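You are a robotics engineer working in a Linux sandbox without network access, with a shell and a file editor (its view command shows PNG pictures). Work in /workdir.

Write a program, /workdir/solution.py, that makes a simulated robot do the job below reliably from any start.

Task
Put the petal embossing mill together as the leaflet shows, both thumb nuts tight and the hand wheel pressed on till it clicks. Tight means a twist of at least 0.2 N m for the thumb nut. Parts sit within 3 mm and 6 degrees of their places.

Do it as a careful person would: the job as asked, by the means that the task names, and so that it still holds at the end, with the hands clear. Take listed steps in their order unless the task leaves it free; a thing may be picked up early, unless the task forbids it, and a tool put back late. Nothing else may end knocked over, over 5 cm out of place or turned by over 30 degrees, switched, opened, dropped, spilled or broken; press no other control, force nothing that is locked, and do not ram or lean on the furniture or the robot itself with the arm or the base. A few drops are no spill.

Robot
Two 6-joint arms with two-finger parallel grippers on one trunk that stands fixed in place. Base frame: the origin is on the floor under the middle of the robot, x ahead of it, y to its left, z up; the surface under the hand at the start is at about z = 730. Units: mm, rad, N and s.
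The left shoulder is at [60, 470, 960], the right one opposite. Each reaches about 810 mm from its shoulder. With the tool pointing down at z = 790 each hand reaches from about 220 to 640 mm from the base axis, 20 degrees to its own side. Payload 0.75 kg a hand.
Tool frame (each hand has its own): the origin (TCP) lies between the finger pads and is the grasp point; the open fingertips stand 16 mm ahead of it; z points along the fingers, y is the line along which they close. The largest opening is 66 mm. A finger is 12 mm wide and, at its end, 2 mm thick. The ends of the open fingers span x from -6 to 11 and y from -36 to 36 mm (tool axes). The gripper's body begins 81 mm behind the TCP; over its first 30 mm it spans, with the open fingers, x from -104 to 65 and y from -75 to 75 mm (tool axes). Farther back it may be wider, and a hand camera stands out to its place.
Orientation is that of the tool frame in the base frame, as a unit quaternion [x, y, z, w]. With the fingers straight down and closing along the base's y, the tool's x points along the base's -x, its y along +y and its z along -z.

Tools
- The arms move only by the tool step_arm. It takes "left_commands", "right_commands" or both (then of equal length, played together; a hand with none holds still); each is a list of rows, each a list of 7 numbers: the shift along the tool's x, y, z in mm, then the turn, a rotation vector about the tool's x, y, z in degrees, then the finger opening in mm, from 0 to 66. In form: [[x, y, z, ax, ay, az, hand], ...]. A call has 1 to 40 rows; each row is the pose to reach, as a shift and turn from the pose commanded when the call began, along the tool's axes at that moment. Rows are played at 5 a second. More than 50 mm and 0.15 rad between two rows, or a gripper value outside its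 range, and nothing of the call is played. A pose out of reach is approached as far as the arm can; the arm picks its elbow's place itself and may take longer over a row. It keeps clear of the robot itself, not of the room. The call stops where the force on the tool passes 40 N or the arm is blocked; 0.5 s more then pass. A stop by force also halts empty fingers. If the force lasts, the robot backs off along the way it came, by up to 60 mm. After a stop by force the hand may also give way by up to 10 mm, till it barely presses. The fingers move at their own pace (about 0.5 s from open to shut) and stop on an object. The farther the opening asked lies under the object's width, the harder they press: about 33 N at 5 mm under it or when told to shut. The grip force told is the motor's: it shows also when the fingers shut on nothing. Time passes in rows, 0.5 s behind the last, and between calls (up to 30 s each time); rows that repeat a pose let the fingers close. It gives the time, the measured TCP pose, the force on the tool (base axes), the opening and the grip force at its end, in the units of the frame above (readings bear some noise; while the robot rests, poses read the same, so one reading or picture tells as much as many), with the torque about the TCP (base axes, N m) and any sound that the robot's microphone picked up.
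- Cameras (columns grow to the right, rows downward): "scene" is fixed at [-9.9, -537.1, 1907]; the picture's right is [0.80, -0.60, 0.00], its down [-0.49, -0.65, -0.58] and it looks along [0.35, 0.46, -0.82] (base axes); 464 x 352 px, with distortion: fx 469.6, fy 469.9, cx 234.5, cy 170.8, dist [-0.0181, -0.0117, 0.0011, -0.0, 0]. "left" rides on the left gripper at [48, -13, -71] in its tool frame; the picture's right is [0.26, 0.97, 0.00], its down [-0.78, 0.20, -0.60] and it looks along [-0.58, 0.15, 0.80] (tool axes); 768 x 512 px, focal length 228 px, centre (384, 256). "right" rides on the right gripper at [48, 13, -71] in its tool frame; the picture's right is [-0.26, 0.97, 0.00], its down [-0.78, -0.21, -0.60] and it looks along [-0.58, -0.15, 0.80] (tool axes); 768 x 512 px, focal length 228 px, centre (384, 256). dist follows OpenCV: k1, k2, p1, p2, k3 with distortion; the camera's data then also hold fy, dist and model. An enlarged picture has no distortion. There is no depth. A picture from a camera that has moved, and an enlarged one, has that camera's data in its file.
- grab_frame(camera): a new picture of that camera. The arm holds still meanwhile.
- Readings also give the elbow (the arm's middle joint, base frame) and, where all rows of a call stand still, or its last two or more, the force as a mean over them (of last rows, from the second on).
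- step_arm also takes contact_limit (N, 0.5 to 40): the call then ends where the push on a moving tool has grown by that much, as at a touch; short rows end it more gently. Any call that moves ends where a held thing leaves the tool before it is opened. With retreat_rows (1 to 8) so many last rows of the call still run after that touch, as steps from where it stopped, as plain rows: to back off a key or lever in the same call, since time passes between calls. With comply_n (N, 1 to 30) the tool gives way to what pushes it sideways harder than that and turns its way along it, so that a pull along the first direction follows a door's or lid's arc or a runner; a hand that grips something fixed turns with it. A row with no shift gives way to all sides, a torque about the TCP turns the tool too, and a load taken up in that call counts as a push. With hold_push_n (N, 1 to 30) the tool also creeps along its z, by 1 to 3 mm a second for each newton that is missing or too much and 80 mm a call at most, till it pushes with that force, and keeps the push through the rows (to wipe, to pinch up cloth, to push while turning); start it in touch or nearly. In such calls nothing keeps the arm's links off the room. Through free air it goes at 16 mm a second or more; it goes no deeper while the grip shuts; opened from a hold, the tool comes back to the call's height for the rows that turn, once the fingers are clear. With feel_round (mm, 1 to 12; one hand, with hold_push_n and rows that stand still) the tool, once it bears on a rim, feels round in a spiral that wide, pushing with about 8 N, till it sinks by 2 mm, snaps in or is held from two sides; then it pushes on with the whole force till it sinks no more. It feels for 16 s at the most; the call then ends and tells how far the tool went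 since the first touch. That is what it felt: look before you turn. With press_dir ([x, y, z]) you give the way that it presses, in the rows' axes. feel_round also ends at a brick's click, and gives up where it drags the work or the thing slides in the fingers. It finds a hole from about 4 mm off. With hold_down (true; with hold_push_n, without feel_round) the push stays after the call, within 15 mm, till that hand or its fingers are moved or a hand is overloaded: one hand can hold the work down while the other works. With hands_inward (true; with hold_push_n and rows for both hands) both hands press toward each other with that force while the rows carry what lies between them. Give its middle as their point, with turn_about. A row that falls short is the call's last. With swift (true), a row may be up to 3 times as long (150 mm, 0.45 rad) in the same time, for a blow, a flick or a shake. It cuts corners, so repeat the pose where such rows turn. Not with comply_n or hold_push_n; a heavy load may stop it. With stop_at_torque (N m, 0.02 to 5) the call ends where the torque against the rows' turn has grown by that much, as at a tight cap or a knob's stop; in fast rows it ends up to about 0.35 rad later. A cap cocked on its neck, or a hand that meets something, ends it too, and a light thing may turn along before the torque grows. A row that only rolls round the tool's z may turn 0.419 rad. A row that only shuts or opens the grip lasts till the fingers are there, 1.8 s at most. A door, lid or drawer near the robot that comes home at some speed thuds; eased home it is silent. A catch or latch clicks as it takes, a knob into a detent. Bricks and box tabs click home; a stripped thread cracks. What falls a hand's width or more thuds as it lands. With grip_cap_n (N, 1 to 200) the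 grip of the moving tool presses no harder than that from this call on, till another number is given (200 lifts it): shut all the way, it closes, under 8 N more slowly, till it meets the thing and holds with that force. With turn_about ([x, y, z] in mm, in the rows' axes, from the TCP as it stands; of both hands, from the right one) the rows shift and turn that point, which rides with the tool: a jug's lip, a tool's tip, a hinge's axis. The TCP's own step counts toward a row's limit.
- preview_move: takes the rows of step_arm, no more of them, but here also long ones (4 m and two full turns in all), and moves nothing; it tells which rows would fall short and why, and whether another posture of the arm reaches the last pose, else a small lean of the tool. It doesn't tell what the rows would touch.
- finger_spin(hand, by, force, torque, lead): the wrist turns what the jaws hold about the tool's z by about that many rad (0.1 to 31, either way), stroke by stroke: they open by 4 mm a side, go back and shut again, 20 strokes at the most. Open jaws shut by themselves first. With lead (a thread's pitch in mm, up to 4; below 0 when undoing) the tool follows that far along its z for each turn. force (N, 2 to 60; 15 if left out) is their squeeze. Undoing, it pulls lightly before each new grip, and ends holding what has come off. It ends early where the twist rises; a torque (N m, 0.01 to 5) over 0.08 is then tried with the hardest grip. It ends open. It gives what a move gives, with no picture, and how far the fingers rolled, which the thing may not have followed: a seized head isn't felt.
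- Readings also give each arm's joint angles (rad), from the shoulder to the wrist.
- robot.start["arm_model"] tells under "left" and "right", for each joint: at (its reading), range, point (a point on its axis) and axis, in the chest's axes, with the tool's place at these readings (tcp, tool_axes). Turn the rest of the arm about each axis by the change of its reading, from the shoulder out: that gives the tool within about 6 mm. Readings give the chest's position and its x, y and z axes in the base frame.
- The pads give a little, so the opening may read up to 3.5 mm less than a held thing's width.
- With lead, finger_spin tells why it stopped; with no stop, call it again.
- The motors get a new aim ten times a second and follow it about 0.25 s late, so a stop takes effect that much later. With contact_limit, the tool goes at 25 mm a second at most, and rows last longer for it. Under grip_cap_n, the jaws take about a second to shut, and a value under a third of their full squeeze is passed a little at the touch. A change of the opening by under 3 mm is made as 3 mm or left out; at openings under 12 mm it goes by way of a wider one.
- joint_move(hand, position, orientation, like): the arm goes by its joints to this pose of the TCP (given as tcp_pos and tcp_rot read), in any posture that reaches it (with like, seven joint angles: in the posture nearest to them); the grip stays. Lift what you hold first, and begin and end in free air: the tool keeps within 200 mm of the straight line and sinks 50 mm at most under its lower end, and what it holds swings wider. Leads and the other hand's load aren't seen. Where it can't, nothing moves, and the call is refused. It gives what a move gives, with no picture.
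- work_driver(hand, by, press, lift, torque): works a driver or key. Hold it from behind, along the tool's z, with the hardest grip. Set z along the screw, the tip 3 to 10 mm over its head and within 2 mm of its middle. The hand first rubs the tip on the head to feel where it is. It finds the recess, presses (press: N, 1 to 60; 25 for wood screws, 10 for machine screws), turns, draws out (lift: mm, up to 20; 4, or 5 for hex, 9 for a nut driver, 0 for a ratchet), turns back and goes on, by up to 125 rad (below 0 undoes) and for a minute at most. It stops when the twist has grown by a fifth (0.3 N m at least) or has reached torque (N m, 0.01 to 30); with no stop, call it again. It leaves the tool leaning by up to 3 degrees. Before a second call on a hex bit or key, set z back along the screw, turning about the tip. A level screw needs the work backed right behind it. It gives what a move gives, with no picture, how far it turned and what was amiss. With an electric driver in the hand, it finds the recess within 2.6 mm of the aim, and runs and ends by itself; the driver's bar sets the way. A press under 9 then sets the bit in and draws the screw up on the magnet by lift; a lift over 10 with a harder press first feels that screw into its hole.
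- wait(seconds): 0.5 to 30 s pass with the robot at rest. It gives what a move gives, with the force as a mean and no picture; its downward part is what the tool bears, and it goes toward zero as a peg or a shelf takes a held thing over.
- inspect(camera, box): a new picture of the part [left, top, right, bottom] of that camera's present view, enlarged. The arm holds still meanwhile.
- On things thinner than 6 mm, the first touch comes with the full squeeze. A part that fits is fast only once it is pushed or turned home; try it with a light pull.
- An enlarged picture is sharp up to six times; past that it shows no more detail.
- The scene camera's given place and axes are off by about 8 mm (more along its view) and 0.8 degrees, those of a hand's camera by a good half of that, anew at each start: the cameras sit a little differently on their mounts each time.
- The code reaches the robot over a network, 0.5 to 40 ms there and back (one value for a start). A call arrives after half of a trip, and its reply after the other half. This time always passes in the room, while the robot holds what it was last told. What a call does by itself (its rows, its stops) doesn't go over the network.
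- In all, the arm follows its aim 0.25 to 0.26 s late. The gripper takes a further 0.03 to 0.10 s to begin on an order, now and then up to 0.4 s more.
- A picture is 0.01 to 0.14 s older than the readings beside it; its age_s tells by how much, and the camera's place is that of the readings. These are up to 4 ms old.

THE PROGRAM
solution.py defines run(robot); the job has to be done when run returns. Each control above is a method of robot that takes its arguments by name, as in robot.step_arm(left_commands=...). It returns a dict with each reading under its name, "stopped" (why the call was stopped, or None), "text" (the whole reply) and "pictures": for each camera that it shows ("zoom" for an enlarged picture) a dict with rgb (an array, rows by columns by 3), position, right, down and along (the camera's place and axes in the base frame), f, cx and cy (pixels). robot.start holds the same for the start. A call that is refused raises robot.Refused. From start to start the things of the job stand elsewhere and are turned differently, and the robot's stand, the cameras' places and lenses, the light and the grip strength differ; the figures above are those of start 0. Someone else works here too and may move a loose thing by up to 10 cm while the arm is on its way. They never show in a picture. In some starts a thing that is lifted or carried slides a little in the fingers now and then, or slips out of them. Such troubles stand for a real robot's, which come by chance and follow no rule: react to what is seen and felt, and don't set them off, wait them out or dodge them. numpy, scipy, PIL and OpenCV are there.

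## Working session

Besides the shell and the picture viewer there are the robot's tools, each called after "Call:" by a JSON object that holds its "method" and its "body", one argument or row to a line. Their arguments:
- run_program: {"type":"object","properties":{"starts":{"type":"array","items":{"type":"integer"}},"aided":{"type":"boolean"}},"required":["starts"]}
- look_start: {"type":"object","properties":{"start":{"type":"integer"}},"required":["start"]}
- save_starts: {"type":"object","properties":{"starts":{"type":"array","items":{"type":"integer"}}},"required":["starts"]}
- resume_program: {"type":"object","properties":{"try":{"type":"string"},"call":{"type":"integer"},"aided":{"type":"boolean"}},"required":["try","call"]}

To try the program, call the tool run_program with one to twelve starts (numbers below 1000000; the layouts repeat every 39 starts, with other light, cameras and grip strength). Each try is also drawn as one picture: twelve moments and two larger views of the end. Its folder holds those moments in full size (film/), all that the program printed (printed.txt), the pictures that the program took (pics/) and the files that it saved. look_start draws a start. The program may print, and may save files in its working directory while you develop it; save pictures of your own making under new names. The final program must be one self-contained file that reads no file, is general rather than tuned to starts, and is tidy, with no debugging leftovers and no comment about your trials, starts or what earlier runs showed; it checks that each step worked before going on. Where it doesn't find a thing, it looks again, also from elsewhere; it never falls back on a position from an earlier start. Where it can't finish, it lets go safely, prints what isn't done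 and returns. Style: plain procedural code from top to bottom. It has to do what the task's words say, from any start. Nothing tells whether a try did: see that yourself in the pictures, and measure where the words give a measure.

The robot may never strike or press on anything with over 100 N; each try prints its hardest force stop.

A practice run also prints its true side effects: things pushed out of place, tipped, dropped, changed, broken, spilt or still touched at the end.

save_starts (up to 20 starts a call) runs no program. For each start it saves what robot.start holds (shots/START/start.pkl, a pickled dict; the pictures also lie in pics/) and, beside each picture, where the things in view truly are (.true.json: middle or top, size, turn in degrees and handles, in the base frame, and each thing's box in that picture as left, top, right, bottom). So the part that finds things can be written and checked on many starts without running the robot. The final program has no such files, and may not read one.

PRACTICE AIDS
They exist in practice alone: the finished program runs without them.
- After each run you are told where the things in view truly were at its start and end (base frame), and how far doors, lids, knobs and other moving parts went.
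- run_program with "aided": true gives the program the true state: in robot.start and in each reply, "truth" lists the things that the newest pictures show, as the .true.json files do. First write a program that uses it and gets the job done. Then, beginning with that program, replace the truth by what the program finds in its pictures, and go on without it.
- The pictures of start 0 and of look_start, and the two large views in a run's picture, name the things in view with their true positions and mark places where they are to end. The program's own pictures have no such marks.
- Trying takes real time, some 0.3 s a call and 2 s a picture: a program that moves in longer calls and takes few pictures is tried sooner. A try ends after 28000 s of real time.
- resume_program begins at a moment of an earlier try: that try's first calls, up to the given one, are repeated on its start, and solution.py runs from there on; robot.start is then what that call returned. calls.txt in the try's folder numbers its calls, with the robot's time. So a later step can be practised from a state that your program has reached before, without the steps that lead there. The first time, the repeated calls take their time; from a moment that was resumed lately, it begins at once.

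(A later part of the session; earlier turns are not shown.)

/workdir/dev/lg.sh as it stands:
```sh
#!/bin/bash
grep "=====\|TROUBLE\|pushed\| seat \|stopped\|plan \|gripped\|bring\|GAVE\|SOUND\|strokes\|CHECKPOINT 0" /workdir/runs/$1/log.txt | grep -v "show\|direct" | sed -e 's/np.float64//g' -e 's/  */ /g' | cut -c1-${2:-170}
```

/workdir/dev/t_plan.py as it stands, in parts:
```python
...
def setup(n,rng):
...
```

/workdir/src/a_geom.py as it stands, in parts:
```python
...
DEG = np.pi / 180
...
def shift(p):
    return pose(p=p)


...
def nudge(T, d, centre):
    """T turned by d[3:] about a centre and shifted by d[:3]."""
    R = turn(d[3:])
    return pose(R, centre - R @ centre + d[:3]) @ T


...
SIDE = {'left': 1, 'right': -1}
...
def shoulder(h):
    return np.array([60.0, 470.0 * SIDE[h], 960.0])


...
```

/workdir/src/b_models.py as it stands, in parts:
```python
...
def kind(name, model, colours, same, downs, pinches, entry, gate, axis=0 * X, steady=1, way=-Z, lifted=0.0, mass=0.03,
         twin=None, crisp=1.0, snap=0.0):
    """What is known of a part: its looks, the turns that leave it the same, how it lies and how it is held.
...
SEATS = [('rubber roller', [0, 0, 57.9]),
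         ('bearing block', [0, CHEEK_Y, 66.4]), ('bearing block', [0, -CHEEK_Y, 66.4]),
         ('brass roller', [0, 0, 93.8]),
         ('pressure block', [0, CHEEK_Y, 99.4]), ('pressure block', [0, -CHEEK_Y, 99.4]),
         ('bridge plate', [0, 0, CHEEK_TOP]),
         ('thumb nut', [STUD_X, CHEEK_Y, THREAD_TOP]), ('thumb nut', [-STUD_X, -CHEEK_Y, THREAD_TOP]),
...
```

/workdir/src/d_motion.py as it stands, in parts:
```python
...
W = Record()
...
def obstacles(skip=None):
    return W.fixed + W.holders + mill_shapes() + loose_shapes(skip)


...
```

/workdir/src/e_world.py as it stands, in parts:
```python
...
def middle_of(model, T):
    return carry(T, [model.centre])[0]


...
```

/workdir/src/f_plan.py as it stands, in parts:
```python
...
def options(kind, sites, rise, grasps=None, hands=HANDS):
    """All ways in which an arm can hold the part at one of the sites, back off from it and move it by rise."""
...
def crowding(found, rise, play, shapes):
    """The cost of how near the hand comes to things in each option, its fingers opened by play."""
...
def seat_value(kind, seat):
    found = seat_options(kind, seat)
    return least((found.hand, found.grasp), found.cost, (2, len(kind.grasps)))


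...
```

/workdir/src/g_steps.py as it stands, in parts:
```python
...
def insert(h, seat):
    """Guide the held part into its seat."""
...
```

Call:
{"method": "resume_program", "body": {
  "try": "026_start1",
  "call": 118,
  "aided": true
}}

```text
start 1: the program ran to its end; ended at 525 s after 429 calls; force stops 0; side effects: none; picture: runs/027_start1/film.png
truly, at the start (base frame, mm): rubber roller middle [390.0, 360.0, 763.0], turned 126.0 degrees; brass vein roller middle [390.0, -210.0, 763.0], turned 177.0 degrees; bearing block middle [289.0, 15.0, 739.0], turned 122.0 degrees; pressure block middle [328.0, 298.0, 747.0], turned 21.0 degrees; bearing block middle [349.0, 140.0, 755.0], turned -121.0 degrees; pressure block middle [586.0, -309.0, 747.0], turned 21.0 degrees; bridge plate middle [570.0, 350.0, 753.0], turned -90.0 degrees; feed table middle [599.0, -128.0, 761.0], turned 30.0 degrees; thumb nut middle [462.0, 203.0, 746.0], turned -171.0 degrees; thumb nut middle [392.0, -61.0, 746.0], turned 126.0 degrees; hand wheel middle [550.0, -256.0, 773.0], turned 90.0 degrees; mill frame middle [496.0, 80.0, 806.0], turned -90.0 degrees; purple craft board middle [480.0, 80.0, 751.0], turned -90.0 degrees
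truly, at the end (base frame, mm): rubber roller middle [509.0, 69.0, 797.0], turned 0.0 degrees; brass vein roller middle [390.0, -210.0, 763.0], turned 167.0 degrees; bearing block middle [509.0, 17.0, 822.0], turned -90.0 degrees; pressure block middle [328.0, 298.0, 747.0], turned 21.0 degrees; bearing block middle [510.0, 141.0, 822.0], turned -90.0 degrees; pressure block middle [586.0, -309.0, 747.0], turned 20.0 degrees; bridge plate middle [570.0, 350.0, 753.0], turned -90.0 degrees; feed table middle [599.0, -128.0, 761.0], turned 30.0 degrees; thumb nut middle [462.0, 203.0, 746.0], turned -171.0 degrees; thumb nut middle [392.0, -61.0, 746.0], turned 126.0 degrees; hand wheel middle [550.0, -257.0, 773.0], turned 90.0 degrees; mill frame middle [496.0, 79.0, 806.0], turned -90.0 degrees; purple craft board middle [480.0, 80.0, 751.0], turned -90.0 degrees; embossing mill leaflet middle [800.0, 25.0, 863.0], turned -81.0 degrees; teal painting shirt middle [572.0, -679.0, 762.0], its own corners (two of the hem, then the upper outer ends) [[651.0, -675.0, 731.0], [579.0, -683.0, 731.0], [523.0, -581.0, 731.0], [627.0, -756.0, 731.0]], the middle of its top edge [488.0, -657.0, 735.0], 20% lying open
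DONE
```

```bash
cd /workdir; grep "TRIAL\|coax\|truth\|believed\|pushed\| seat \|bring\|TROUB\| grip .*opening" runs/027_start1/log.txt | sed -e 's/np.float64//g' -e 's/  */ /g' | cut -c1-190; cat /tmp/plan.txt
```

```text
[ 171.6 212] direct bearing block None seat [1.06 1.89]
[ 192.3 242] grip 0.75 True [-0.37 0.1 0.72] [-0.19 0.01 -0.35] opening 32.20
[ 198.2 258] grip 0.74 True [ 0.06 -0.01 -0.08] [ 0.12 0.26 -0. ] opening 32.20
[ 207.2 274] direct bearing block ('left', (2.3441691048442763)) seat [1.06 1.89]
[ 223.1 298] grip 0.62 True [0.09 0.11 0.85] [ 0.36 0.28 -0.09] opening 17.50
[ 223.1 298] bring 2.03 tool z [ 0.97 0.02 -0.26] x [-0.26 -0. -0.97] q [ 1.04 0.99 1.28 -1.64 1.02 2.24]
[ 232.1 317] grip 0.68 True [0.1 0.05 0.08] [-0.19 -0.14 -0.03] opening 17.50
[ 234.1 323] grip 0.71 True [-0.08 0. 0.08] [0.01 0.02 0.1 ] opening 17.50
[ 236.2 328] truth [('rubber ', [509.0, 70.0, 797.0], 0.0, 90), ('bearing', [510.0, 18.0, 875.0], -90.0, 0), ('bearing', [510.0, 142.0, 822.0], -90.0, 0), ('mill fr', [496.0, 80.0, 806.0], -
[ 236.2 328] believed [518.61 26.07 876.14] [517.72 87.92 740.09] miss [ -0.39 -0.12 -53.2 ]
[ 239.3 334] coax 0 side [0. 0. 0.] left [ 0.01 -0.72 -43.09] [-0.14 0.1 -0.14] force [-4.3 10.5 4.6]
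[ 246.0 354] grip 0.76 True [ 0.44 0.05 -0.59] [ 0.1 0.6 -0.08] opening 17.50
[ 246.0 354] TRIAL 0 [0. 0. 0.] [0. 0. 0.] own -0.03 left -0.11 secs 9.80
[ 249.7 365] grip 0.67 True [-0.43 -0.09 0.48] [-0.02 -0.46 0.25] opening 17.50
[ 251.8 370] truth [('rubber ', [509.0, 70.0, 797.0], 0.0, 90), ('bearing', [510.0, 18.0, 875.0], -90.0, 0), ('bearing', [510.0, 142.0, 822.0], -90.0, 0), ('mill fr', [496.0, 80.0, 806.0], -
[ 251.8 370] believed [518.22 25.9 876.26] [517.61 88.06 740.13] miss [ -0.05 -0.06 -53.08]
[ 260.1 393] grip 0.80 False [ 1.33 -0.02 -2. ] [ 0.05 -2.72 -0.05] opening 17.50
[ 260.1 393] TRIAL 1 [0. 0. 0.] [0. 0. 0.] own 0.04 left -0.75 secs 8.30
[ 263.8 404] grip 0.67 True [-1.41 0.05 2.06] [-0.15 2.07 0.05] opening 17.50
[ 270.5 416] coax 0 side [0. 0. 0.] left [ 0.38 -0.27 -45.35] [ 0.13 0.28 -0.35] force [-7.4 12.5 7.6]
[ 271.2 418] coax 1 side [-0.91 1. 0. ] left [ 1.27 -1.3 -42.5 ] [-0.32 0.13 -0.25] force [ 6.7 -8.6 4.3]
[ 273.6 424] coax 0 side [0. 0. 0.] left [ 0.96 -0.51 -35.94] [-0.01 -0.23 -0.31] force [-5.2 10.1 4.7]
[ 277.3 433] coax 0 side [0. 0. 0.] left [ 0.65 -0.87 -18.63] [-0. 0.06 -0.42] force [-3.8 8.8 5.7]
[ 279.6 439] coax 0 side [0. 0. 0.] left [ 0.87 -0.92 -12.92] [-0.09 -0.13 -0.47] force [-6.1 11. 6.3]
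[ 282.6 447] coax 0 side [0. 0. 0.] left [ 0.34 -0.2 -5.3 ] [-0. 0.17 -0.35] force [-1.4 -2.3 4.3]
[ 283.3 449] coax 1 side [-0.91 1. 0. ] left [ 0.95 -1.39 -2.29] [-0.17 0.03 -0.12] force [ 10. -12.8 2.7]
[ 284.1 454] grip 0.78 False [ 1.17 -0.04 -1.89] [ 0.19 -2.95 0.01] opening 17.50
[ 284.1 454] TRIAL 2 [ 1.2 -0.1 0. ] [0. 0. 0.] own 1.35 left 0.43 secs 16.60
[ 287.6 463] grip 0.70 False [-1.04 0.05 1.81] [-0.12 3.37 -0.02] opening 17.50
[ 292.8 472] coax 0 side [0. 0. 0.] left [ -0.42 -0.29 -45.42] [ 0.09 0.29 -0.14] force [-3.1 9.5 6.6]
[ 293.6 474] coax 1 side [-0.91 1. 0. ] left [ -0.54 -1.4 -43.77] [ 0.01 0.25 -0.1 ] force [ 11.3 -13.3 4.8]
[ 294.4 475] coax 2 side [ 1.49 -0.13 0. ] left [ -0.85 -1.01 -36.9 ] [-0.28 -0.42 -0. ] force [-10.7 13.9 5.1]
[ 299.6 488] coax 0 side [0. 0. 0.] left [ -1.35 -1.2 -10.61] [ 0.47 0.14 -0.67] force [ 1.3 -3.4 3.5]
[ 300.4 490] coax 1 side [-0.91 1. 0. ] left [-0.92 -1.79 -8.11] [-0.23 0.29 0.07] force [ 16. -19.2 0.8]
[ 302.7 498] grip 0.80 True [ 0.64 0.03 -1.01] [ 0. -0.47 -0.17] opening 17.50
[ 302.7 498] TRIAL 3 [-0.95 -0.73 0. ] [ 1.39 -0.57 0. ] own 0.15 left -0.45 secs 12.90
[ 306.4 509] grip 0.73 True [-0.71 -0.04 1.15] [0.08 0.59 0.06] opening 17.50
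[ 320.9 536] coax 0 side [0. 0. 0.] left [ 0.11 0.19 -8.97] [0.09 0.03 0.16] force [-5.2 11.8 8.4]
[ 321.6 538] coax 1 side [-0.91 1. 0. ] left [ 0.16 0.06 -8.62] [-0.05 0.01 0.18] force [ 12.4 -12.1 4.3]
[ 322.4 540] coax 2 side [ 1.49 -0.13 0. ] left [-0.01 0.29 -3.25] [-0.12 -0.56 0.08] force [-9.3 13.1 6.5]
[ 323.9 547] grip 0.75 True [ 0.11 0.02 -0.21] [0.2 0.6 0.02] opening 17.50
[ 323.9 547] TRIAL 4 [0.21 1.18 0. ] [-0.74 -1.3 0. ] own 0.17 left 0.43 secs 10.50
[ 327.5 557] grip 0.68 True [-0.08 -0.03 0.22] [-0.3 -0.4 -0.04] opening 17.50
[ 332.5 567] coax 0 side [0. 0. 0.] left [ -0.43 -0.74 -46.31] [-0.15 0.21 -0.15] force [-7. 14.7 7.2]
[ 333.3 569] coax 1 side [-0.91 1. 0. ] left [ 1.28 -2.29 -42.08] [-0.11 -0.11 -0.24] force [ 7.9 -9.8 4.5]
[ 335.6 575] coax 0 side [0. 0. 0.] left [ 0.27 -1.07 -39.23] [-0.18 0.16 -0.82] force [-5.1 2.1 7. ]
[ 336.3 577] coax 1 side [-0.91 1. 0. ] left [ 1.24 -2.16 -34.44] [-0.28 0.03 -0.32] force [ 10.1 -12.3 3.3]
[ 338.6 583] coax 0 side [0. 0. 0.] left [ 0.5 -1.48 -30.04] [-0.17 -0.19 -0.77] force [-7. 11.3 5.5]
[ 340.9 588] coax 0 side [0. 0. 0.] left [ -0.11 -1.19 -28.59] [ 0.02 0.16 -0.96] force [-4.6 2.2 6.4]
[ 341.6 590] coax 1 side [-0.91 1. 0. ] left [ 1.22 -2.46 -23.09] [-0.1 0.02 -0.39] force [ 10.6 -13.2 1.9]
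[ 343.9 596] coax 0 side [0. 0. 0.] left [ 0.01 -1.12 -21.07] [-0.01 0.15 -0.71] force [-2.5 -1.3 3.7]
[ 344.7 598] coax 1 side [-0.91 1. 0. ] left [ 1.05 -2.31 -16.41] [-0.12 0.08 -0.14] force [ 11.5 -14.6 2.5]
[ 347.0 604] coax 0 side [0. 0. 0.] left [ 0.58 -1.69 -9.85] [-0.19 -0.17 -0.69] force [-4.3 10.4 4.3]
[ 349.2 609] coax 0 side [0. 0. 0.] left [-0.16 -1.4 -8.38] [-0.02 0.17 -0.83] force [-2. -0.4 4. ]
[ 350.0 611] coax 1 side [-0.91 1. 0. ] left [ 0.83 -2.46 -3.42] [-0.15 0.06 -0.16] force [ 12.1 -14.7 1.3]
[ 351.6 618] grip 0.78 True [ 0.61 0.08 -1.06] [ 0.33 -0.67 0.02] opening 17.50
[ 351.6 618] TRIAL 5 [ 1.07 -1.69 0. ] [0. 0. 0.] own 0.52 left 0.34 secs 22.10
[ 355.1 629] grip 0.72 True [-0.63 -0.04 0.89] [-0.13 0.69 0.04] opening 17.50
[ 360.2 639] coax 0 side [0. 0. 0.] left [ -0.5 1.01 -46.58] [0.11 0.25 0.02] force [-4.4 13.6 6.1]
[ 360.9 641] coax 1 side [-0.91 1. 0. ] left [ -1. -1.01 -46.05] [-0.01 0.56 -0.19] force [ 13.9 -17.3 5.8]
[ 361.7 643] coax 2 side [ 1.49 -0.13 0. ] left [ -1.97 -0.18 -41.83] [ 0.01 -0.3 -0.29] force [-7.5 13.1 5.1]
[ 364.0 649] coax 0 side [0. 0. 0.] left [ -1.82 0.02 -38.57] [ 0.28 0.13 -0.44] force [ 3.1 -0.8 4. ]
[ 364.8 652] coax 1 side [-0.91 1. 0. ] left [ -1.65 -0.67 -37.43] [ 0.22 0.63 -0.01] force [ 17.2 -18.4 2.9]
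[ 365.5 654] coax 2 side [ 1.49 -0.13 0. ] left [ -1.95 -0.14 -33.37] [-0.09 -0.2 0.16] force [-9. 13.7 5.5]
[ 367.8 660] coax 0 side [0. 0. 0.] left [ -1.82 -0.67 -29.34] [ 0.02 0.23 -0.32] force [-2.8 10.7 4.7]
[ 368.6 662] coax 1 side [-0.91 1. 0. ] left [ -1.31 -0.88 -28.33] [0.16 0.74 0.13] force [ 18. -22.6 1.5]
[ 369.3 665] coax 2 side [ 1.49 -0.13 0. ] left [ -1.84 -0.31 -24.31] [ 0.09 -0.23 -0.08] force [-8.3 13.7 6.5]
[ 372.4 673] coax 0 side [0. 0. 0.] left [ -1.62 -0.28 -17.69] [-0.05 0.36 -0.27] force [-3.4 10.1 6.3]
[ 373.1 676] coax 1 side [-0.91 1. 0. ] left [ -1.74 -0.6 -17.2 ] [-0.07 0.73 0.06] force [ 18.8 -21.4 1.6]
[ 373.9 678] coax 2 side [ 1.49 -0.13 0. ] left [ -1.95 -0.4 -12.89] [-0.07 -0.25 -0.26] force [-8.9 12.2 6.7]
[ 376.1 685] coax 0 side [0. 0. 0.] left [ -1.61 -0.25 -10.21] [ 0.31 0.23 -0.51] force [-4.3 12. 6.7]
[ 376.9 687] coax 1 side [-0.91 1. 0. ] left [-1.72 -0.83 -9.35] [-0.05 0.65 -0.04] force [ 16.9 -18.7 3.4]
[ 377.7 690] coax 2 side [ 1.49 -0.13 0. ] left [-1.99 -0.23 -5.38] [-0.02 -0.33 -0.26] force [-7.4 13.3 6. ]
[ 380.0 696] coax 0 side [0. 0. 0.] left [-1.63 -0.51 -3.4 ] [ 0.11 0.24 -0.44] force [-0.9 6.5 5.9]
[ 380.7 698] coax 1 side [-0.91 1. 0. ] left [-1.63 -0.91 -2.8 ] [-0.15 0.61 -0.01] force [ 18. -20.3 2.2]
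[ 381.5 700] coax 2 side [ 1.49 -0.13 0. ] left [-1.9 -0.49 -0.33] [-0.04 -0.19 0.15] force [-8.8 13.8 7.8]
[ 382.3 705] grip 0.78 True [ 0.15 0.03 -0.26] [ 0.05 0.52 -0.09] opening 17.50
[ 382.3 705] TRIAL 6 [-1.93 0.52 0. ] [0. 0. 0.] own 0.12 left 0.08 secs 25.10
[ 385.8 716] grip 0.69 True [-0.2 -0.05 0.38] [-0.13 -0.24 0.09] opening 17.50
[ 391.0 725] coax 0 side [0. 0. 0.] left [ 1.81 0.68 -43.5 ] [ 0.13 -0.09 -0.13] force [-6.2 10.9 4.4]
[ 393.3 731] coax 0 side [0. 0. 0.] left [ 1.84 0.97 -37.56] [-0.16 -0.04 -0.27] force [-5.6 8.3 4.5]
[ 395.5 737] coax 0 side [0. 0. 0.] left [ 2.15 0.53 -32.57] [ 0.2 -0.24 -0.37] force [-6.3 11.2 4.9]
[ 397.8 743] coax 0 side [0. 0. 0.] left [ 1.81 0.22 -28.11] [-0.09 -0.19 -0.24] force [-5.3 9.9 5.1]
[ 400.0 749] coax 0 side [0. 0. 0.] left [ 1.97 0.39 -22.08] [-0. -0.02 -0.36] force [-6. 11.7 5.4]
[ 402.3 754] coax 0 side [0. 0. 0.] left [ 1.58 0.27 -18.84] [-0. -0.04 -0.37] force [-7.2 11.2 5.9]
[ 404.5 760] coax 0 side [0. 0. 0.] left [ 1.4 0.34 -16.51] [ 0.1 0.09 -0.39] force [-8. 13.3 6.7]
[ 405.3 762] coax 1 side [-0.91 1. 0. ] left [ 1.59 0.18 -14.39] [0.14 0.24 0.04] force [ 13.7 -18.7 2.1]
[ 407.6 769] coax 0 side [0. 0. 0.] left [ 1.42 0.72 -12.96] [ 0.22 0.06 -0.5 ] force [-7. 9.8 6.1]
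[ 408.4 771] coax 1 side [-0.91 1. 0. ] left [ 1.49 0.05 -11.59] [-0.25 0.33 -0.09] force [ 11.7 -16.7 2.4]
[ 409.1 773] coax 2 side [ 1.49 -0.13 0. ] left [ 1.01 0.51 -7.21] [-0.06 -0.38 0.19] force [-14. 15.2 8.6]
[ 409.9 779] grip 0.79 True [ 0.2 0.05 -0.35] [ 0.09 0.41 -0.09] opening 17.50
[ 409.9 779] TRIAL 7 [1.78 0.92 0. ] [ 1.24 -1.57 0. ] own 6.84 left 6.74 secs 21.90
[ 413.0 789] grip 0.73 True [-0.15 -0.08 0.28] [-0.05 -0.4 0.03] opening 17.50
[ 417.9 800] coax 0 side [0. 0. 0.] left [ 0.61 -0.91 -42.03] [ 0.12 -0.2 -0.41] force [-7.9 12.6 6.2]
[ 421.7 810] coax 0 side [0. 0. 0.] left [ -0.23 -0.44 -29.36] [-0.49 0.41 -0.6 ] force [-3.4 3.4 7. ]
[ 422.5 812] coax 1 side [-0.91 1. 0. ] left [ 0.28 -0.78 -26.59] [-0.63 0.57 0.06] force [ 13.8 -17.1 3. ]
[ 424.7 818] coax 0 side [0. 0. 0.] left [ -0.34 -0.45 -26.16] [-0.4 0.63 -0.36] force [-1.6 -0.3 5.6]
[ 425.5 821] coax 1 side [-0.91 1. 0. ] left [ 0.03 -0.71 -24.62] [-0.78 0.64 0.01] force [ 14.9 -19.9 3.3]
[ 426.3 823] coax 2 side [ 1.49 -0.13 0. ] left [ -0.41 -0.24 -24.09] [-0.78 -0.07 -0.25] force [-16.2 19.2 12.3]
[ 427.0 825] coax 3 side [-1.31 -1. 0. ] left [ -0.28 -0.24 -23.98] [-0.76 -0.11 -0.28] force [-5.7 16.2 10.5]
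[ 427.8 827] coax 4 side [0.31 1.77 0. ] left [ -0.29 -0.84 -23.2 ] [-0.76 0.36 0.18] force [ 8.8 -18.3 5.2]
[ 428.6 830] coax 5 side [ 1.05 -1.65 0. ] left [ -0.89 -0.51 -22.54] [-0.86 -0.15 -0.26] force [-17.4 23.9 13.5]
[ 430.8 836] coax 0 side [0. 0. 0.] left [ -0.51 -0.53 -22.15] [-0.77 0.45 -0.39] force [-5.9 10.9 7.3]
[ 431.6 838] coax 1 side [-0.91 1. 0. ] left [ -0.16 -0.52 -21.44] [-0.75 0.9 0.09] force [ 15.1 -19.1 4.2]
[ 432.4 840] coax 2 side [ 1.49 -0.13 0. ] left [ -0.56 -0.2 -20.77] [-0.76 0.21 -0.11] force [-13.5 16. 10.4]
[ 433.1 842] coax 3 side [-1.31 -1. 0. ] left [ -0.41 -0.4 -20.72] [-0.72 0.09 -0.33] force [-6.4 15.3 9.4]
[ 433.9 844] coax 4 side [0.31 1.77 0. ] left [ -0.39 -0.57 -19.21] [-0.86 0.4 0.3 ] force [ 8.5 -16.9 4.3]
[ 436.2 851] coax 0 side [0. 0. 0.] left [ -0.37 -0.08 -18.69] [-0.86 0.63 -0.47] force [-1.5 -1.3 4.6]
[ 436.9 853] coax 1 side [-0.91 1. 0. ] left [ 0.01 -0.53 -18.03] [-0.88 0.66 0.11] force [ 16.7 -20.5 2.3]
[ 437.7 856] coax 2 side [ 1.49 -0.13 0. ] left [ -0.69 -0.32 -17.58] [-0.84 0.08 0.02] force [-14.4 14.5 10.5]
[ 438.5 858] coax 3 side [-1.31 -1. 0. ] left [ -0.38 -0.21 -17.37] [-0.76 0.08 -0.13] force [-2. 9.6 7.8]
[ 439.2 860] coax 4 side [0.31 1.77 0. ] left [ -0.36 -0.33 -16.31] [-1.02 0.5 0.49] force [ 7.9 -17.4 5.3]
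[ 440.0 863] coax 5 side [ 1.05 -1.65 0. ] left [ -0.99 0.1 -15.17] [-0.93 -0.17 -0.14] force [-15.1 20.4 11.7]
[ 442.3 869] coax 0 side [0. 0. 0.] left [ -0.42 -0.26 -14.66] [-0.99 0.47 -0.3 ] force [-6.6 10.8 9.8]
[ 443.1 871] coax 1 side [-0.91 1. 0. ] left [ -0.43 -0.54 -13.92] [-0.95 0.96 0.31] force [ 17.1 -21.3 2. ]
[ 443.8 873] coax 2 side [ 1.49 -0.13 0. ] left [ -0.77 -0.12 -12.95] [-0.86 0.24 0.24] force [-12.6 13.5 9.9]
[ 444.6 875] coax 3 side [-1.31 -1. 0. ] left [ -0.42 -0.31 -12.63] [-0.89 0.09 -0.16] force [-3.3 14.9 8.4]
[ 445.3 878] coax 4 side [0.31 1.77 0. ] left [ -0.51 -0.52 -10.7 ] [-0.9 0.35 0.49] force [ 9. -18.2 3.3]
[ 447.6 884] coax 0 side [0. 0. 0.] left [ -0.38 -0.16 -10.07] [-0.89 0.36 -0.06] force [-4.2 10.4 8. ]
[ 448.4 886] coax 1 side [-0.91 1. 0. ] left [-0.21 -0.65 -8.95] [-0.88 0.49 0.21] force [ 11.3 -11.4 3.8]
[ 449.1 888] coax 2 side [ 1.49 -0.13 0. ] left [-0.74 -0.24 -8.11] [-0.89 -0.02 0.17] force [-12.4 14.2 10.6]
[ 449.9 890] coax 3 side [-1.31 -1. 0. ] left [-0.38 -0.31 -7.9 ] [-0.82 0.11 -0.19] force [-3.5 15.5 9.5]
[ 450.7 892] coax 4 side [0.31 1.77 0. ] left [-0.35 -0.5 -6.18] [-0.95 0.24 0.43] force [ 7.8 -15.4 3.6]
[ 452.9 899] coax 0 side [0. 0. 0.] left [-0.41 -0.27 -5.33] [-0.83 0.57 -0.2 ] force [-4.2 8.9 6.7]
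[ 453.7 901] coax 1 side [-0.91 1. 0. ] left [-0.1 -0.66 -2.58] [-1.14 0.46 0.38] force [ 17. -22.3 0.2]
[ 454.5 903] coax 2 side [ 1.49 -0.13 0. ] left [-0.36 -0.2 -2.08] [-0.77 0.08 0.32] force [-13.2 16. 11.4]
[ 455.2 908] grip 0.71 True [ 0.05 0.03 -0.26] [-0.2 1.49 0.86] opening 17.80
[ 455.2 908] TRIAL 8 [0. 0. 0.] [-3.44 -2.05 0. ] own 1.93 left 2.19 secs 40.20
[ 458.5 919] grip 0.66 True [-0.1 -0.06 0.2 ] [-0.2 -0.21 0.08] opening 17.80
[ 467.3 938] coax 0 side [0. 0. 0.] left [ -0.41 -0.4 -28.67] [ 0.24 0.33 -0.52] force [-4.3 6.5 6.8]
[ 468.0 940] coax 1 side [-0.91 1. 0. ] left [ -0.46 -0.68 -27.66] [-0.19 0.42 -0.14] force [ 11.6 -14. 2.3]
[ 468.8 943] coax 2 side [ 1.49 -0.13 0. ] left [ -0.58 -0.58 -25.84] [-0.36 -0.11 -0.06] force [-13.6 13.6 9.3]
[ 471.1 949] coax 0 side [0. 0. 0.] left [ -0.5 -0.22 -25.5 ] [-0.02 0.17 -0.43] force [-4.9 8.5 7.1]
[ 471.8 951] coax 1 side [-0.91 1. 0. ] left [ -0.27 -0.67 -24.86] [-0.22 0.49 -0.1 ] force [ 11.2 -15. 3.6]
[ 472.6 953] coax 2 side [ 1.49 -0.13 0. ] left [ -0.61 -0.18 -24.47] [-0.41 0.21 0.03] force [-13.4 13.5 8.5]
[ 473.4 956] coax 3 side [-1.31 -1. 0. ] left [ -0.56 -0.38 -24.14] [-0.22 -0.15 -0.29] force [1.9 3.9 5.6]
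[ 474.1 958] coax 4 side [0.31 1.77 0. ] left [ -0.36 -0.63 -23.25] [-0.21 0.17 0.1 ] force [ 6.3 -13.8 5. ]
[ 474.9 960] coax 5 side [ 1.05 -1.65 0. ] left [ -0.67 0.04 -22.68] [-0.25 -0.26 -0.17] force [-17. 23.9 12.2]
[ 477.1 966] coax 0 side [0. 0. 0.] left [ -0.32 -0.14 -22.35] [-0.2 0.23 -0.29] force [-5.9 12.2 6.4]
[ 477.9 969] coax 1 side [-0.91 1. 0. ] left [ -0.39 -0.73 -21.5 ] [-0.51 0.54 0.05] force [ 12.1 -15.4 2.5]
[ 478.7 971] coax 2 side [ 1.49 -0.13 0. ] left [ -0.79 0.03 -20.75] [-0.28 -0.03 -0.17] force [-13.6 16.9 9.9]
[ 479.4 973] coax 3 side [-1.31 -1. 0. ] left [ -0.59 -0.23 -20.7 ] [-0.2 -0.05 -0.31] force [0.3 5.6 6.3]
[ 480.2 975] coax 4 side [0.31 1.77 0. ] left [ -0.55 -0.39 -19.24] [-0.47 0.26 0.14] force [ 7.5 -15.2 4.8]
[ 482.5 981] coax 0 side [0. 0. 0.] left [ -0.45 -0.09 -18.33] [-0.34 0.35 -0.25] force [-4.8 8.2 7.1]
[ 483.2 984] coax 1 side [-0.91 1. 0. ] left [ -0.22 -0.51 -16.85] [-0.42 0.62 0.22] force [ 13.8 -17. 3.6]
[ 484.0 986] coax 2 side [ 1.49 -0.13 0. ] left [ -0.46 -0.22 -16.13] [-0.58 0.04 0.07] force [-13.6 15.2 8.5]
[ 484.8 988] coax 3 side [-1.31 -1. 0. ] left [ -0.46 -0.24 -15.93] [-0.46 0.08 -0.07] force [-3.9 10.6 8.1]
[ 485.5 991] coax 4 side [0.31 1.77 0. ] left [ -0.27 -0.48 -14.43] [-0.71 0.45 0.6 ] force [ 9.2 -18.6 3. ]
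[ 487.8 997] coax 0 side [0. 0. 0.] left [ -0.43 0.01 -13.48] [-0.47 0.4 0. ] force [-4.5 6.1 5.2]
[ 488.6 1000] coax 1 side [-0.91 1. 0. ] left [ -0.2 -0.45 -12.51] [-0.68 0.65 0.39] force [ 13.2 -15.3 2.5]
[ 489.3 1002] coax 2 side [ 1.49 -0.13 0. ] left [ -0.73 0.01 -11.26] [-0.58 -0.23 0.2 ] force [-17. 17.7 11.1]
[ 490.1 1004] coax 3 side [-1.31 -1. 0. ] left [ -0.45 -0.24 -10.84] [-0.47 -0.26 -0.16] force [-2.7 10.7 7. ]
[ 490.8 1006] coax 4 side [0.31 1.77 0. ] left [-0.45 -0.21 -9.91] [-0.39 0.29 0.42] force [ 4.9 -11.7 5.3]
[ 493.1 1013] coax 0 side [0. 0. 0.] left [-0.36 -0.27 -8.76] [-0.57 0.28 -0.26] force [-3. 5.7 5.1]
[ 493.9 1015] coax 1 side [-0.91 1. 0. ] left [-0.13 -0.6 -7.01] [-0.43 0.44 0.14] force [ 13.4 -17.6 2.1]
[ 494.6 1017] coax 2 side [ 1.49 -0.13 0. ] left [-0.58 -0.21 -5.62] [-0.38 -0.13 0.09] force [-12. 13.5 9.5]
[ 496.9 1023] coax 0 side [0. 0. 0.] left [-0.53 -0.21 -4.72] [-0.3 0.22 -0.08] force [-2.4 5.1 5.5]
[ 497.7 1025] coax 1 side [-0.91 1. 0. ] left [-0.18 -0.64 -3.11] [-0.52 0.52 0.34] force [ 11.5 -14.8 2.3]
[ 498.4 1028] coax 2 side [ 1.49 -0.13 0. ] left [-0.73 -0.13 -1.61] [-0.37 -0.17 -0.05] force [-15.2 18.9 11.3]
[ 499.9 1034] grip 0.77 False [ 0.93 -0.04 -1.68] [ 0.22 -4.49 -0.22] opening 17.50
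[ 499.9 1034] TRIAL 9 [0. 0. 0.] [-1.59 3.67 0. ] own 0.18 left -0.13 secs 37.80
[ 504.8 1048] grip 0.65 True [-1.23 0.04 1.54] [-0.11 0.51 0.04] opening 17.50
[ 506.7 1053] grip 0.69 True [ 0.16 -0.02 -0.04] [ 0.02 0.96 -0.05] opening 17.50
[ 513.3 1066] coax 0 side [0. 0. 0.] left [ -0.29 -0.45 -43.15] [ 0.24 -0.04 -0.49] force [-4.6 4.7 4.4]
[ 520.0 1085] grip 0.79 True [ 0.14 0.07 -0.15] [ 0.24 0.87 -0.29] opening 17.50
[ 520.0 1085] pushed bearing block of 53 left 0.01
[ 523.6 1093] show 80 v56 seat 0.89
[ 523.6 1093] seat bearing block 0.89 [-0.69 0.26 -0.01] [ 0.15 -0.39 2.26]
0 [560.  30.] 5s rubb:l2.2,>1.5/33d | bear:l7.3,l1.2,>0.8/30d | bear:r2.1,>1.4/45d | bras:r5.5,>4.4/60d | pres:l2.6,>1.9/22d | pres:FAIL there is no way to take the pressure block at [642. -72.] tilt 0 | brid:l3.3,>2.1/45d | thum:l1.4,>0.5/30d | thum:r1.4,>0.6/30d | hand:r0.6,>0.3/33d | feed:l0.8,>0.5/30d
1 [510.  80.] 9s rubb:l1.0,>0.3/21d | bear:l0.5,>0.4/8d | bear:l8.5,l1.8,>1.3/53d | bras:FAIL there is no way to take the brass roller at [ 390. -207.] tilt 0 | pres:l1.3,>1.0/8d | pres:r5.4,>3.3/38d | brid:l0.6,>0.4/22d | thum:l1.0,>0.1/15d | thum:l1.4,>0.3/23d | hand:r0.5,>0.3/33d | feed:r4.4,l0.3,>0.2/15d
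/workdir/dev/t_plan.py:35: RuntimeWarning: invalid value encountered in arccos
  i=np.argmin(f.cost); steps.append(f'>{f.cost[i]:.1f}/{np.arccos(-f.T[i,2,2])/DEG:.0f}d'); arm.held=None; break
2 [410.  30.] 19s rubb:l0.8,>0.3/17d | bear:FAIL there is no way to take the bearing block at [572.  13.] tilt 90 | bear:r0.8,>0.5/15d | bras:r1.2,>0.4/27d | pres:FAIL there is no way to take the pressure block at [505.  -7.] tilt 0 | pres:r2.0,>1.2/15d | brid:l0.3,>0.2/7d | thum:l0.5,>0.0/nand | thum:r1.3,>0.3/22d | hand:r0.4,>0.1/21d | feed:r0.5,>0.4/15d
3 [510.  30.] 12s rubb:l1.1,>0.4/21d | bear:l1.6,>0.8/15d | bear:r1.5,>1.1/30d | bras:r2.4,>1.6/41d | pres:l1.7,>1.3/15d | pres:FAIL there is no way to take the pressure block at [623. -80.] tilt 0 | brid:l1.0,>0.5/37d | thum:l1.2,>0.2/23d | thum:r1.2,>0.2/23d | hand:r0.4,>0.2/21d | feed:r1.2,>0.8/37d
4 [410. 180.] 20s rubb:l0.7,>0.1/17d | bear:l0.6,>0.4/8d | bear:l0.5,>0.4/8d | bras:l1.9,>0.3/33d | pres:FAIL there is no way to take the pressure block at [190. 175.] tilt 90 | pres:r4.4,l1.2,>0.9/7d | brid:l0.2,>0.1/nand | thum:l1.1,>0.1/22d | thum:l0.5,>0.0/nand | hand:r0.6,>0.4/33d | feed:l4.1,>0.8/45d
5 [460.  30.] 16s rubb:l1.0,>0.3/21d | bear:l0.9,>0.6/23d | bear:r0.9,>0.6/23d | bras:r1.6,>0.8/37d | pres:l1.4,>1.0/8d | pres:FAIL there is no way to take the pressure block at [554.  29.] tilt 0 | brid:l0.5,>0.3/22d | thum:l0.8,>0.1/7d | thum:r0.9,>0.3/15d | hand:r0.4,>0.2/21d | feed:r2.8,>1.4/15d
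6 [460.  30.] 15s rubb:l1.0,>0.3/21d | bear:l1.6,>0.6/23d | bear:r0.8,>0.6/23d | bras:r1.6,>0.8/37d | pres:l1.4,>1.0/8d | pres:r2.0,>1.5/15d | brid:l0.5,>0.3/22d | thum:l1.5,>0.4/30d | thum:r0.9,>0.3/15d | hand:r0.4,>0.2/21d | feed:r0.7,>0.5/30d
7 [460.  30.] 15s rubb:l1.0,>0.3/21d | bear:l0.5,>0.4/8d | bear:r0.9,>0.6/23d | bras:r1.6,>0.8/37d | pres:l1.3,>1.0/8d | pres:r2.4,>1.5/15d | brid:l0.5,>0.3/22d | thum:l0.8,>0.3/8d | thum:r0.9,>0.1/15d | hand:r0.4,>0.2/21d | feed:l0.5,>0.2/15d
8 [410.  30.] 21s rubb:l0.8,>0.3/17d | bear:l0.6,>0.4/8d | bear:r0.6,>0.5/8d | bras:r1.2,>0.4/27d | pres:l1.1,>0.8/0d | pres:r5.8,r1.4,>1.1/8d | brid:l0.3,>0.2/7d | thum:l1.6,>0.5/38d | thum:r0.9,>0.1/15d | hand:r0.4,>0.1/21d | feed:r0.5,>0.4/15d
9 [460.  30.] 15s rubb:l1.0,>0.3/21d | bear:l0.8,>0.5/15d | bear:r0.9,>0.6/23d | bras:r1.6,>0.8/37d | pres:l2.6,>1.6/37d | pres:r2.2,>1.5/15d | brid:l0.5,>0.3/22d | thum:l0.8,>0.3/8d | thum:r0.9,>0.1/15d | hand:r0.4,>0.2/21d | feed:r0.6,>0.5/30d
10 [410.  30.] 22s rubb:l0.8,>0.3/17d | bear:l0.6,>0.5/15d | bear:r10.3,r1.8,>1.6/60d | bras:r1.2,>0.4/27d | pres:l1.1,>0.8/0d | pres:FAIL there is no way to take the pressure block at [516. -42.] tilt 0 | brid:l0.3,>0.2/7d | thum:l0.5,>0.0/0d | thum:r0.7,>0.2/8d | hand:r0.4,>0.1/21d | feed:r1.2,>0.3/22d
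11 [510. 130.] 20s rubb:l0.7,>0.2/17d | bear:l0.5,>0.4/8d | bear:r4.3,l0.7,>0.6/23d | bras:FAIL there is no way to take the brass roller at [ 390. -157.] tilt 0 | pres:l1.3,>0.9/8d | pres:r5.6,l2.1,>1.4/22d | brid:l0.4,>0.2/15d | thum:r4.7,l0.9,>0.0/15d | thum:l1.2,>0.1/23d | hand:r0.7,>0.4/37d | feed:l0.3,>0.2/15d
12 [410.  80.] 20s rubb:l1.1,>0.4/21d | bear:l0.6,>0.5/0d | bear:l0.7,>0.5/15d | bras:r1.9,>1.0/41d | pres:l1.8,>1.4/22d | pres:l1.9,>1.4/8d | brid:l0.2,>0.1/nand | thum:l0.8,>0.0/8d | thum:r1.2,>0.1/23d | hand:r0.5,>0.1/15d | feed:r1.8,>1.1/45d
Traceback (most recent call last):
  File "/workdir/solution.py", line 765, in drive
    reply = take_in(W.robot.step_arm(**{h + '_commands': rows.tolist()}, **options))
                    ^^^^^^^
AttributeError: 'types.SimpleNamespace' object has no attribute 'robot'

During handling of the above exception, another exception occurred:

Traceback (most recent call last):
  File "/workdir/dev/t_plan.py", line 27, in <module>
    seat=shift(place); thing=choose(name,seat); at=middle_of(thing.kind.model,thing.T)[:2].round(); steps=[]
                             ~~~~~~^^^^^^^^^^^
  File "/workdir/solution.py", line 1743, in choose
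    search([name], [] if W.lost_at is None else [W.lost_at])
    ~~~~~~^^^^^^^^^^^^^^^^^^^^^^^^^^^^^^^^^^^^^^^^^^^^^^^^^^
  File "/workdir/solution.py", line 1243, in search
    scan(look(go_and_see(target, 290, tried)), k >= len(targets))
              ~~~~~~~~~~^^^^^^^^^^^^^^^^^^^^
  File "/workdir/solution.py", line 1072, in go_and_see
    travel(h, q)
    ~~~~~~^^^^^^
  File "/workdir/solution.py", line 886, in travel
    follow(h, route(h, goal), 30 if W.arms[h].held else 40)
    ~~~~~~^^^^^^^^^^^^^^^^^^^^^^^^^^^^^^^^^^^^^^^^^^^^^^^^^
  File "/workdir/solution.py", line 788, in follow
    return drive(h, np.array([np.interp(marks, s, joint) for joint in q.T]).T, **options)
  File "/workdir/solution.py", line 766, in drive
    except W.robot.Refused as refusal:
           ^^^^^^^
AttributeError: 'types.SimpleNamespace' object has no attribute 'robot'
```

```bash
cd /workdir && cat > /tmp/a.py <<'E'
import sys; sys.path.insert(0,'/workdir/dev')
from t_plan import *
S.log=lambda *a,**k:None
R=[]
for n in range(20):
    setup(n,None)
    for t in W.things:
        if not t.kind.lifted:
            c=middle_of(t.kind.model,t.T); R.append((min(np.hypot(*(c-shoulder(h))[:2]) for h in SIDE),n,t.kind.name[:5],c[:2].round(),(c[:2]-W.state[24:26]).round()))
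    if len(W.things)<11: print(n,'things',len(W.things))
R.sort(key=lambda r:-r[0])
for r in R[:8]: print(round(r[0]),*r[1:])
print('near'); R.sort(key=lambda r:r[3][0])
for r in R[:8]: print(round(r[0]),*r[1:])
for n,name,at,k in [(0,'pressure block',(642,-72),5),(1,'brass roller',(390,-207),3),(2,'bearing block',(572,13),1),(2,'pressure block',(505,-7),4),(3,'pressure block',(623,-80),5),(4,'pressure block',(190,175),4),(5,'pressure block',(554,29),5),(10,'pressure block',(516,-42),5),(11,'brass roller',(390,-157),3)]:
    setup(n,None)
    thing=min((t for t in W.things if t.kind.name==name),key=lambda t:np.linalg.norm(middle_of(t.kind.model,t.T)[:2]-at))
    for nm,place in SEATS[:k]:
        o=[t for t in W.things if t.kind.name==nm and t.seat is None and t is not thing][0]; o.seat=shift(place)
    out=[]; c=middle_of(thing.kind.model,thing.T)
    for a in (0,15,-15,30,-30,45,-45,90):
        T=nudge(thing.T,np.r_[0,0,0,a*DEG*Z],c)
        f=options(thing.kind,T[None],30*Z)
        cr=crowding(f,30*Z,12,obstacles(thing)) if len(f.cost) else f.cost
        out.append(f'{a}:{len(f.cost)}/{np.isfinite(cr).sum()}/{(f.cost+cr).min() if len(cr) else 99:.1f}')
    print(n,name[:5],(c[:2]-W.state[24:26]).round(),*out,'seat',seat_value(thing.kind,shift(SEATS[k][1])).min(1))
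E
python /tmp/a.py
```

```text
13 things 10
705 0 press [642. -72.] [  82. -102.]
703 18 feed  [629.  57.] [119. -23.]
686 2 beari [572.  13.] [162. -17.]
685 3 press [623. -80.] [ 113. -110.]
674 14 feed  [608.  77.] [98. 47.]
662 5 press [554.  29.] [94. -1.]
656 19 feed  [ 641. -165.] [ 131. -345.]
647 18 beari [526. -21.] [  16. -101.]
near
322 4 press [190. 175.] [-220.   -5.]
420 16 press [200.  74.] [-210.  -56.]
328 12 thumb [216. 182.] [-194.  102.]
405 2 press [ 224. -100.] [-186. -130.]
394 8 press [ 241. -120.] [-169. -150.]
499 10 thumb [252.   9.] [-158.  -21.]
431 12 press [259.  88.] [-151.    8.]
456 12 beari [273. -67.] [-137. -147.]
0 press [  82. -102.] 0:2/0/inf 15:4/0/inf -15:0/0/99.0 30:6/2/1.8 -30:0/0/99.0 45:0/0/99.0 -45:0/0/99.0 90:2/0/inf seat [ inf 1.52]
1 brass [-120. -287.] 0:1880/648/0.5 15:1860/792/0.5 -15:1884/736/0.5 30:1928/332/0.6 -30:1832/280/0.7 45:1932/96/1.8 -45:1860/124/1.7 90:1904/0/inf seat [0.29  inf]
2 beari [162. -17.] 0:6/0/inf 15:0/0/99.0 -15:16/0/inf 30:26/0/inf -30:18/4/1.5 45:28/8/3.4 -45:22/8/2.5 90:8/0/inf seat [0.43 4.22]
2 press [ 95. -37.] 0:40/0/inf 15:18/0/inf -15:36/0/inf 30:42/0/inf -30:56/2/2.3 45:40/0/inf -45:38/0/inf 90:38/0/inf seat [0.84 3.47]
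3 press [ 113. -110.] 0:8/0/inf 15:14/0/inf -15:0/0/99.0 30:4/2/3.3 -30:2/0/inf 45:12/8/1.3 -45:8/4/2.0 90:6/0/inf seat [1.94 1.52]
4 press [-220.   -5.] 0:102/0/inf 15:108/0/inf -15:80/0/inf 30:100/4/2.2 -30:74/2/2.6 45:90/4/2.2 -45:90/4/2.4 90:100/0/inf seat [0.82  inf]
5 press [94. -1.] 0:12/0/inf 15:28/0/inf -15:26/0/inf 30:18/0/inf -30:14/0/inf 45:12/0/inf -45:10/0/inf 90:10/0/inf seat [1.51 1.4 ]
10 press [106. -72.] 0:46/0/inf 15:36/0/inf -15:40/2/2.0 30:34/0/inf -30:26/0/inf 45:30/0/inf -45:26/0/inf 90:44/2/2.8 seat [1.5  1.05]
11 brass [-120. -287.] 0:1688/620/0.5 15:1728/780/0.5 -15:1700/660/0.5 30:1796/356/0.6 -30:1688/268/0.7 45:1716/116/1.8 -45:1676/120/1.7 90:1692/0/inf seat [0.13  inf]
```

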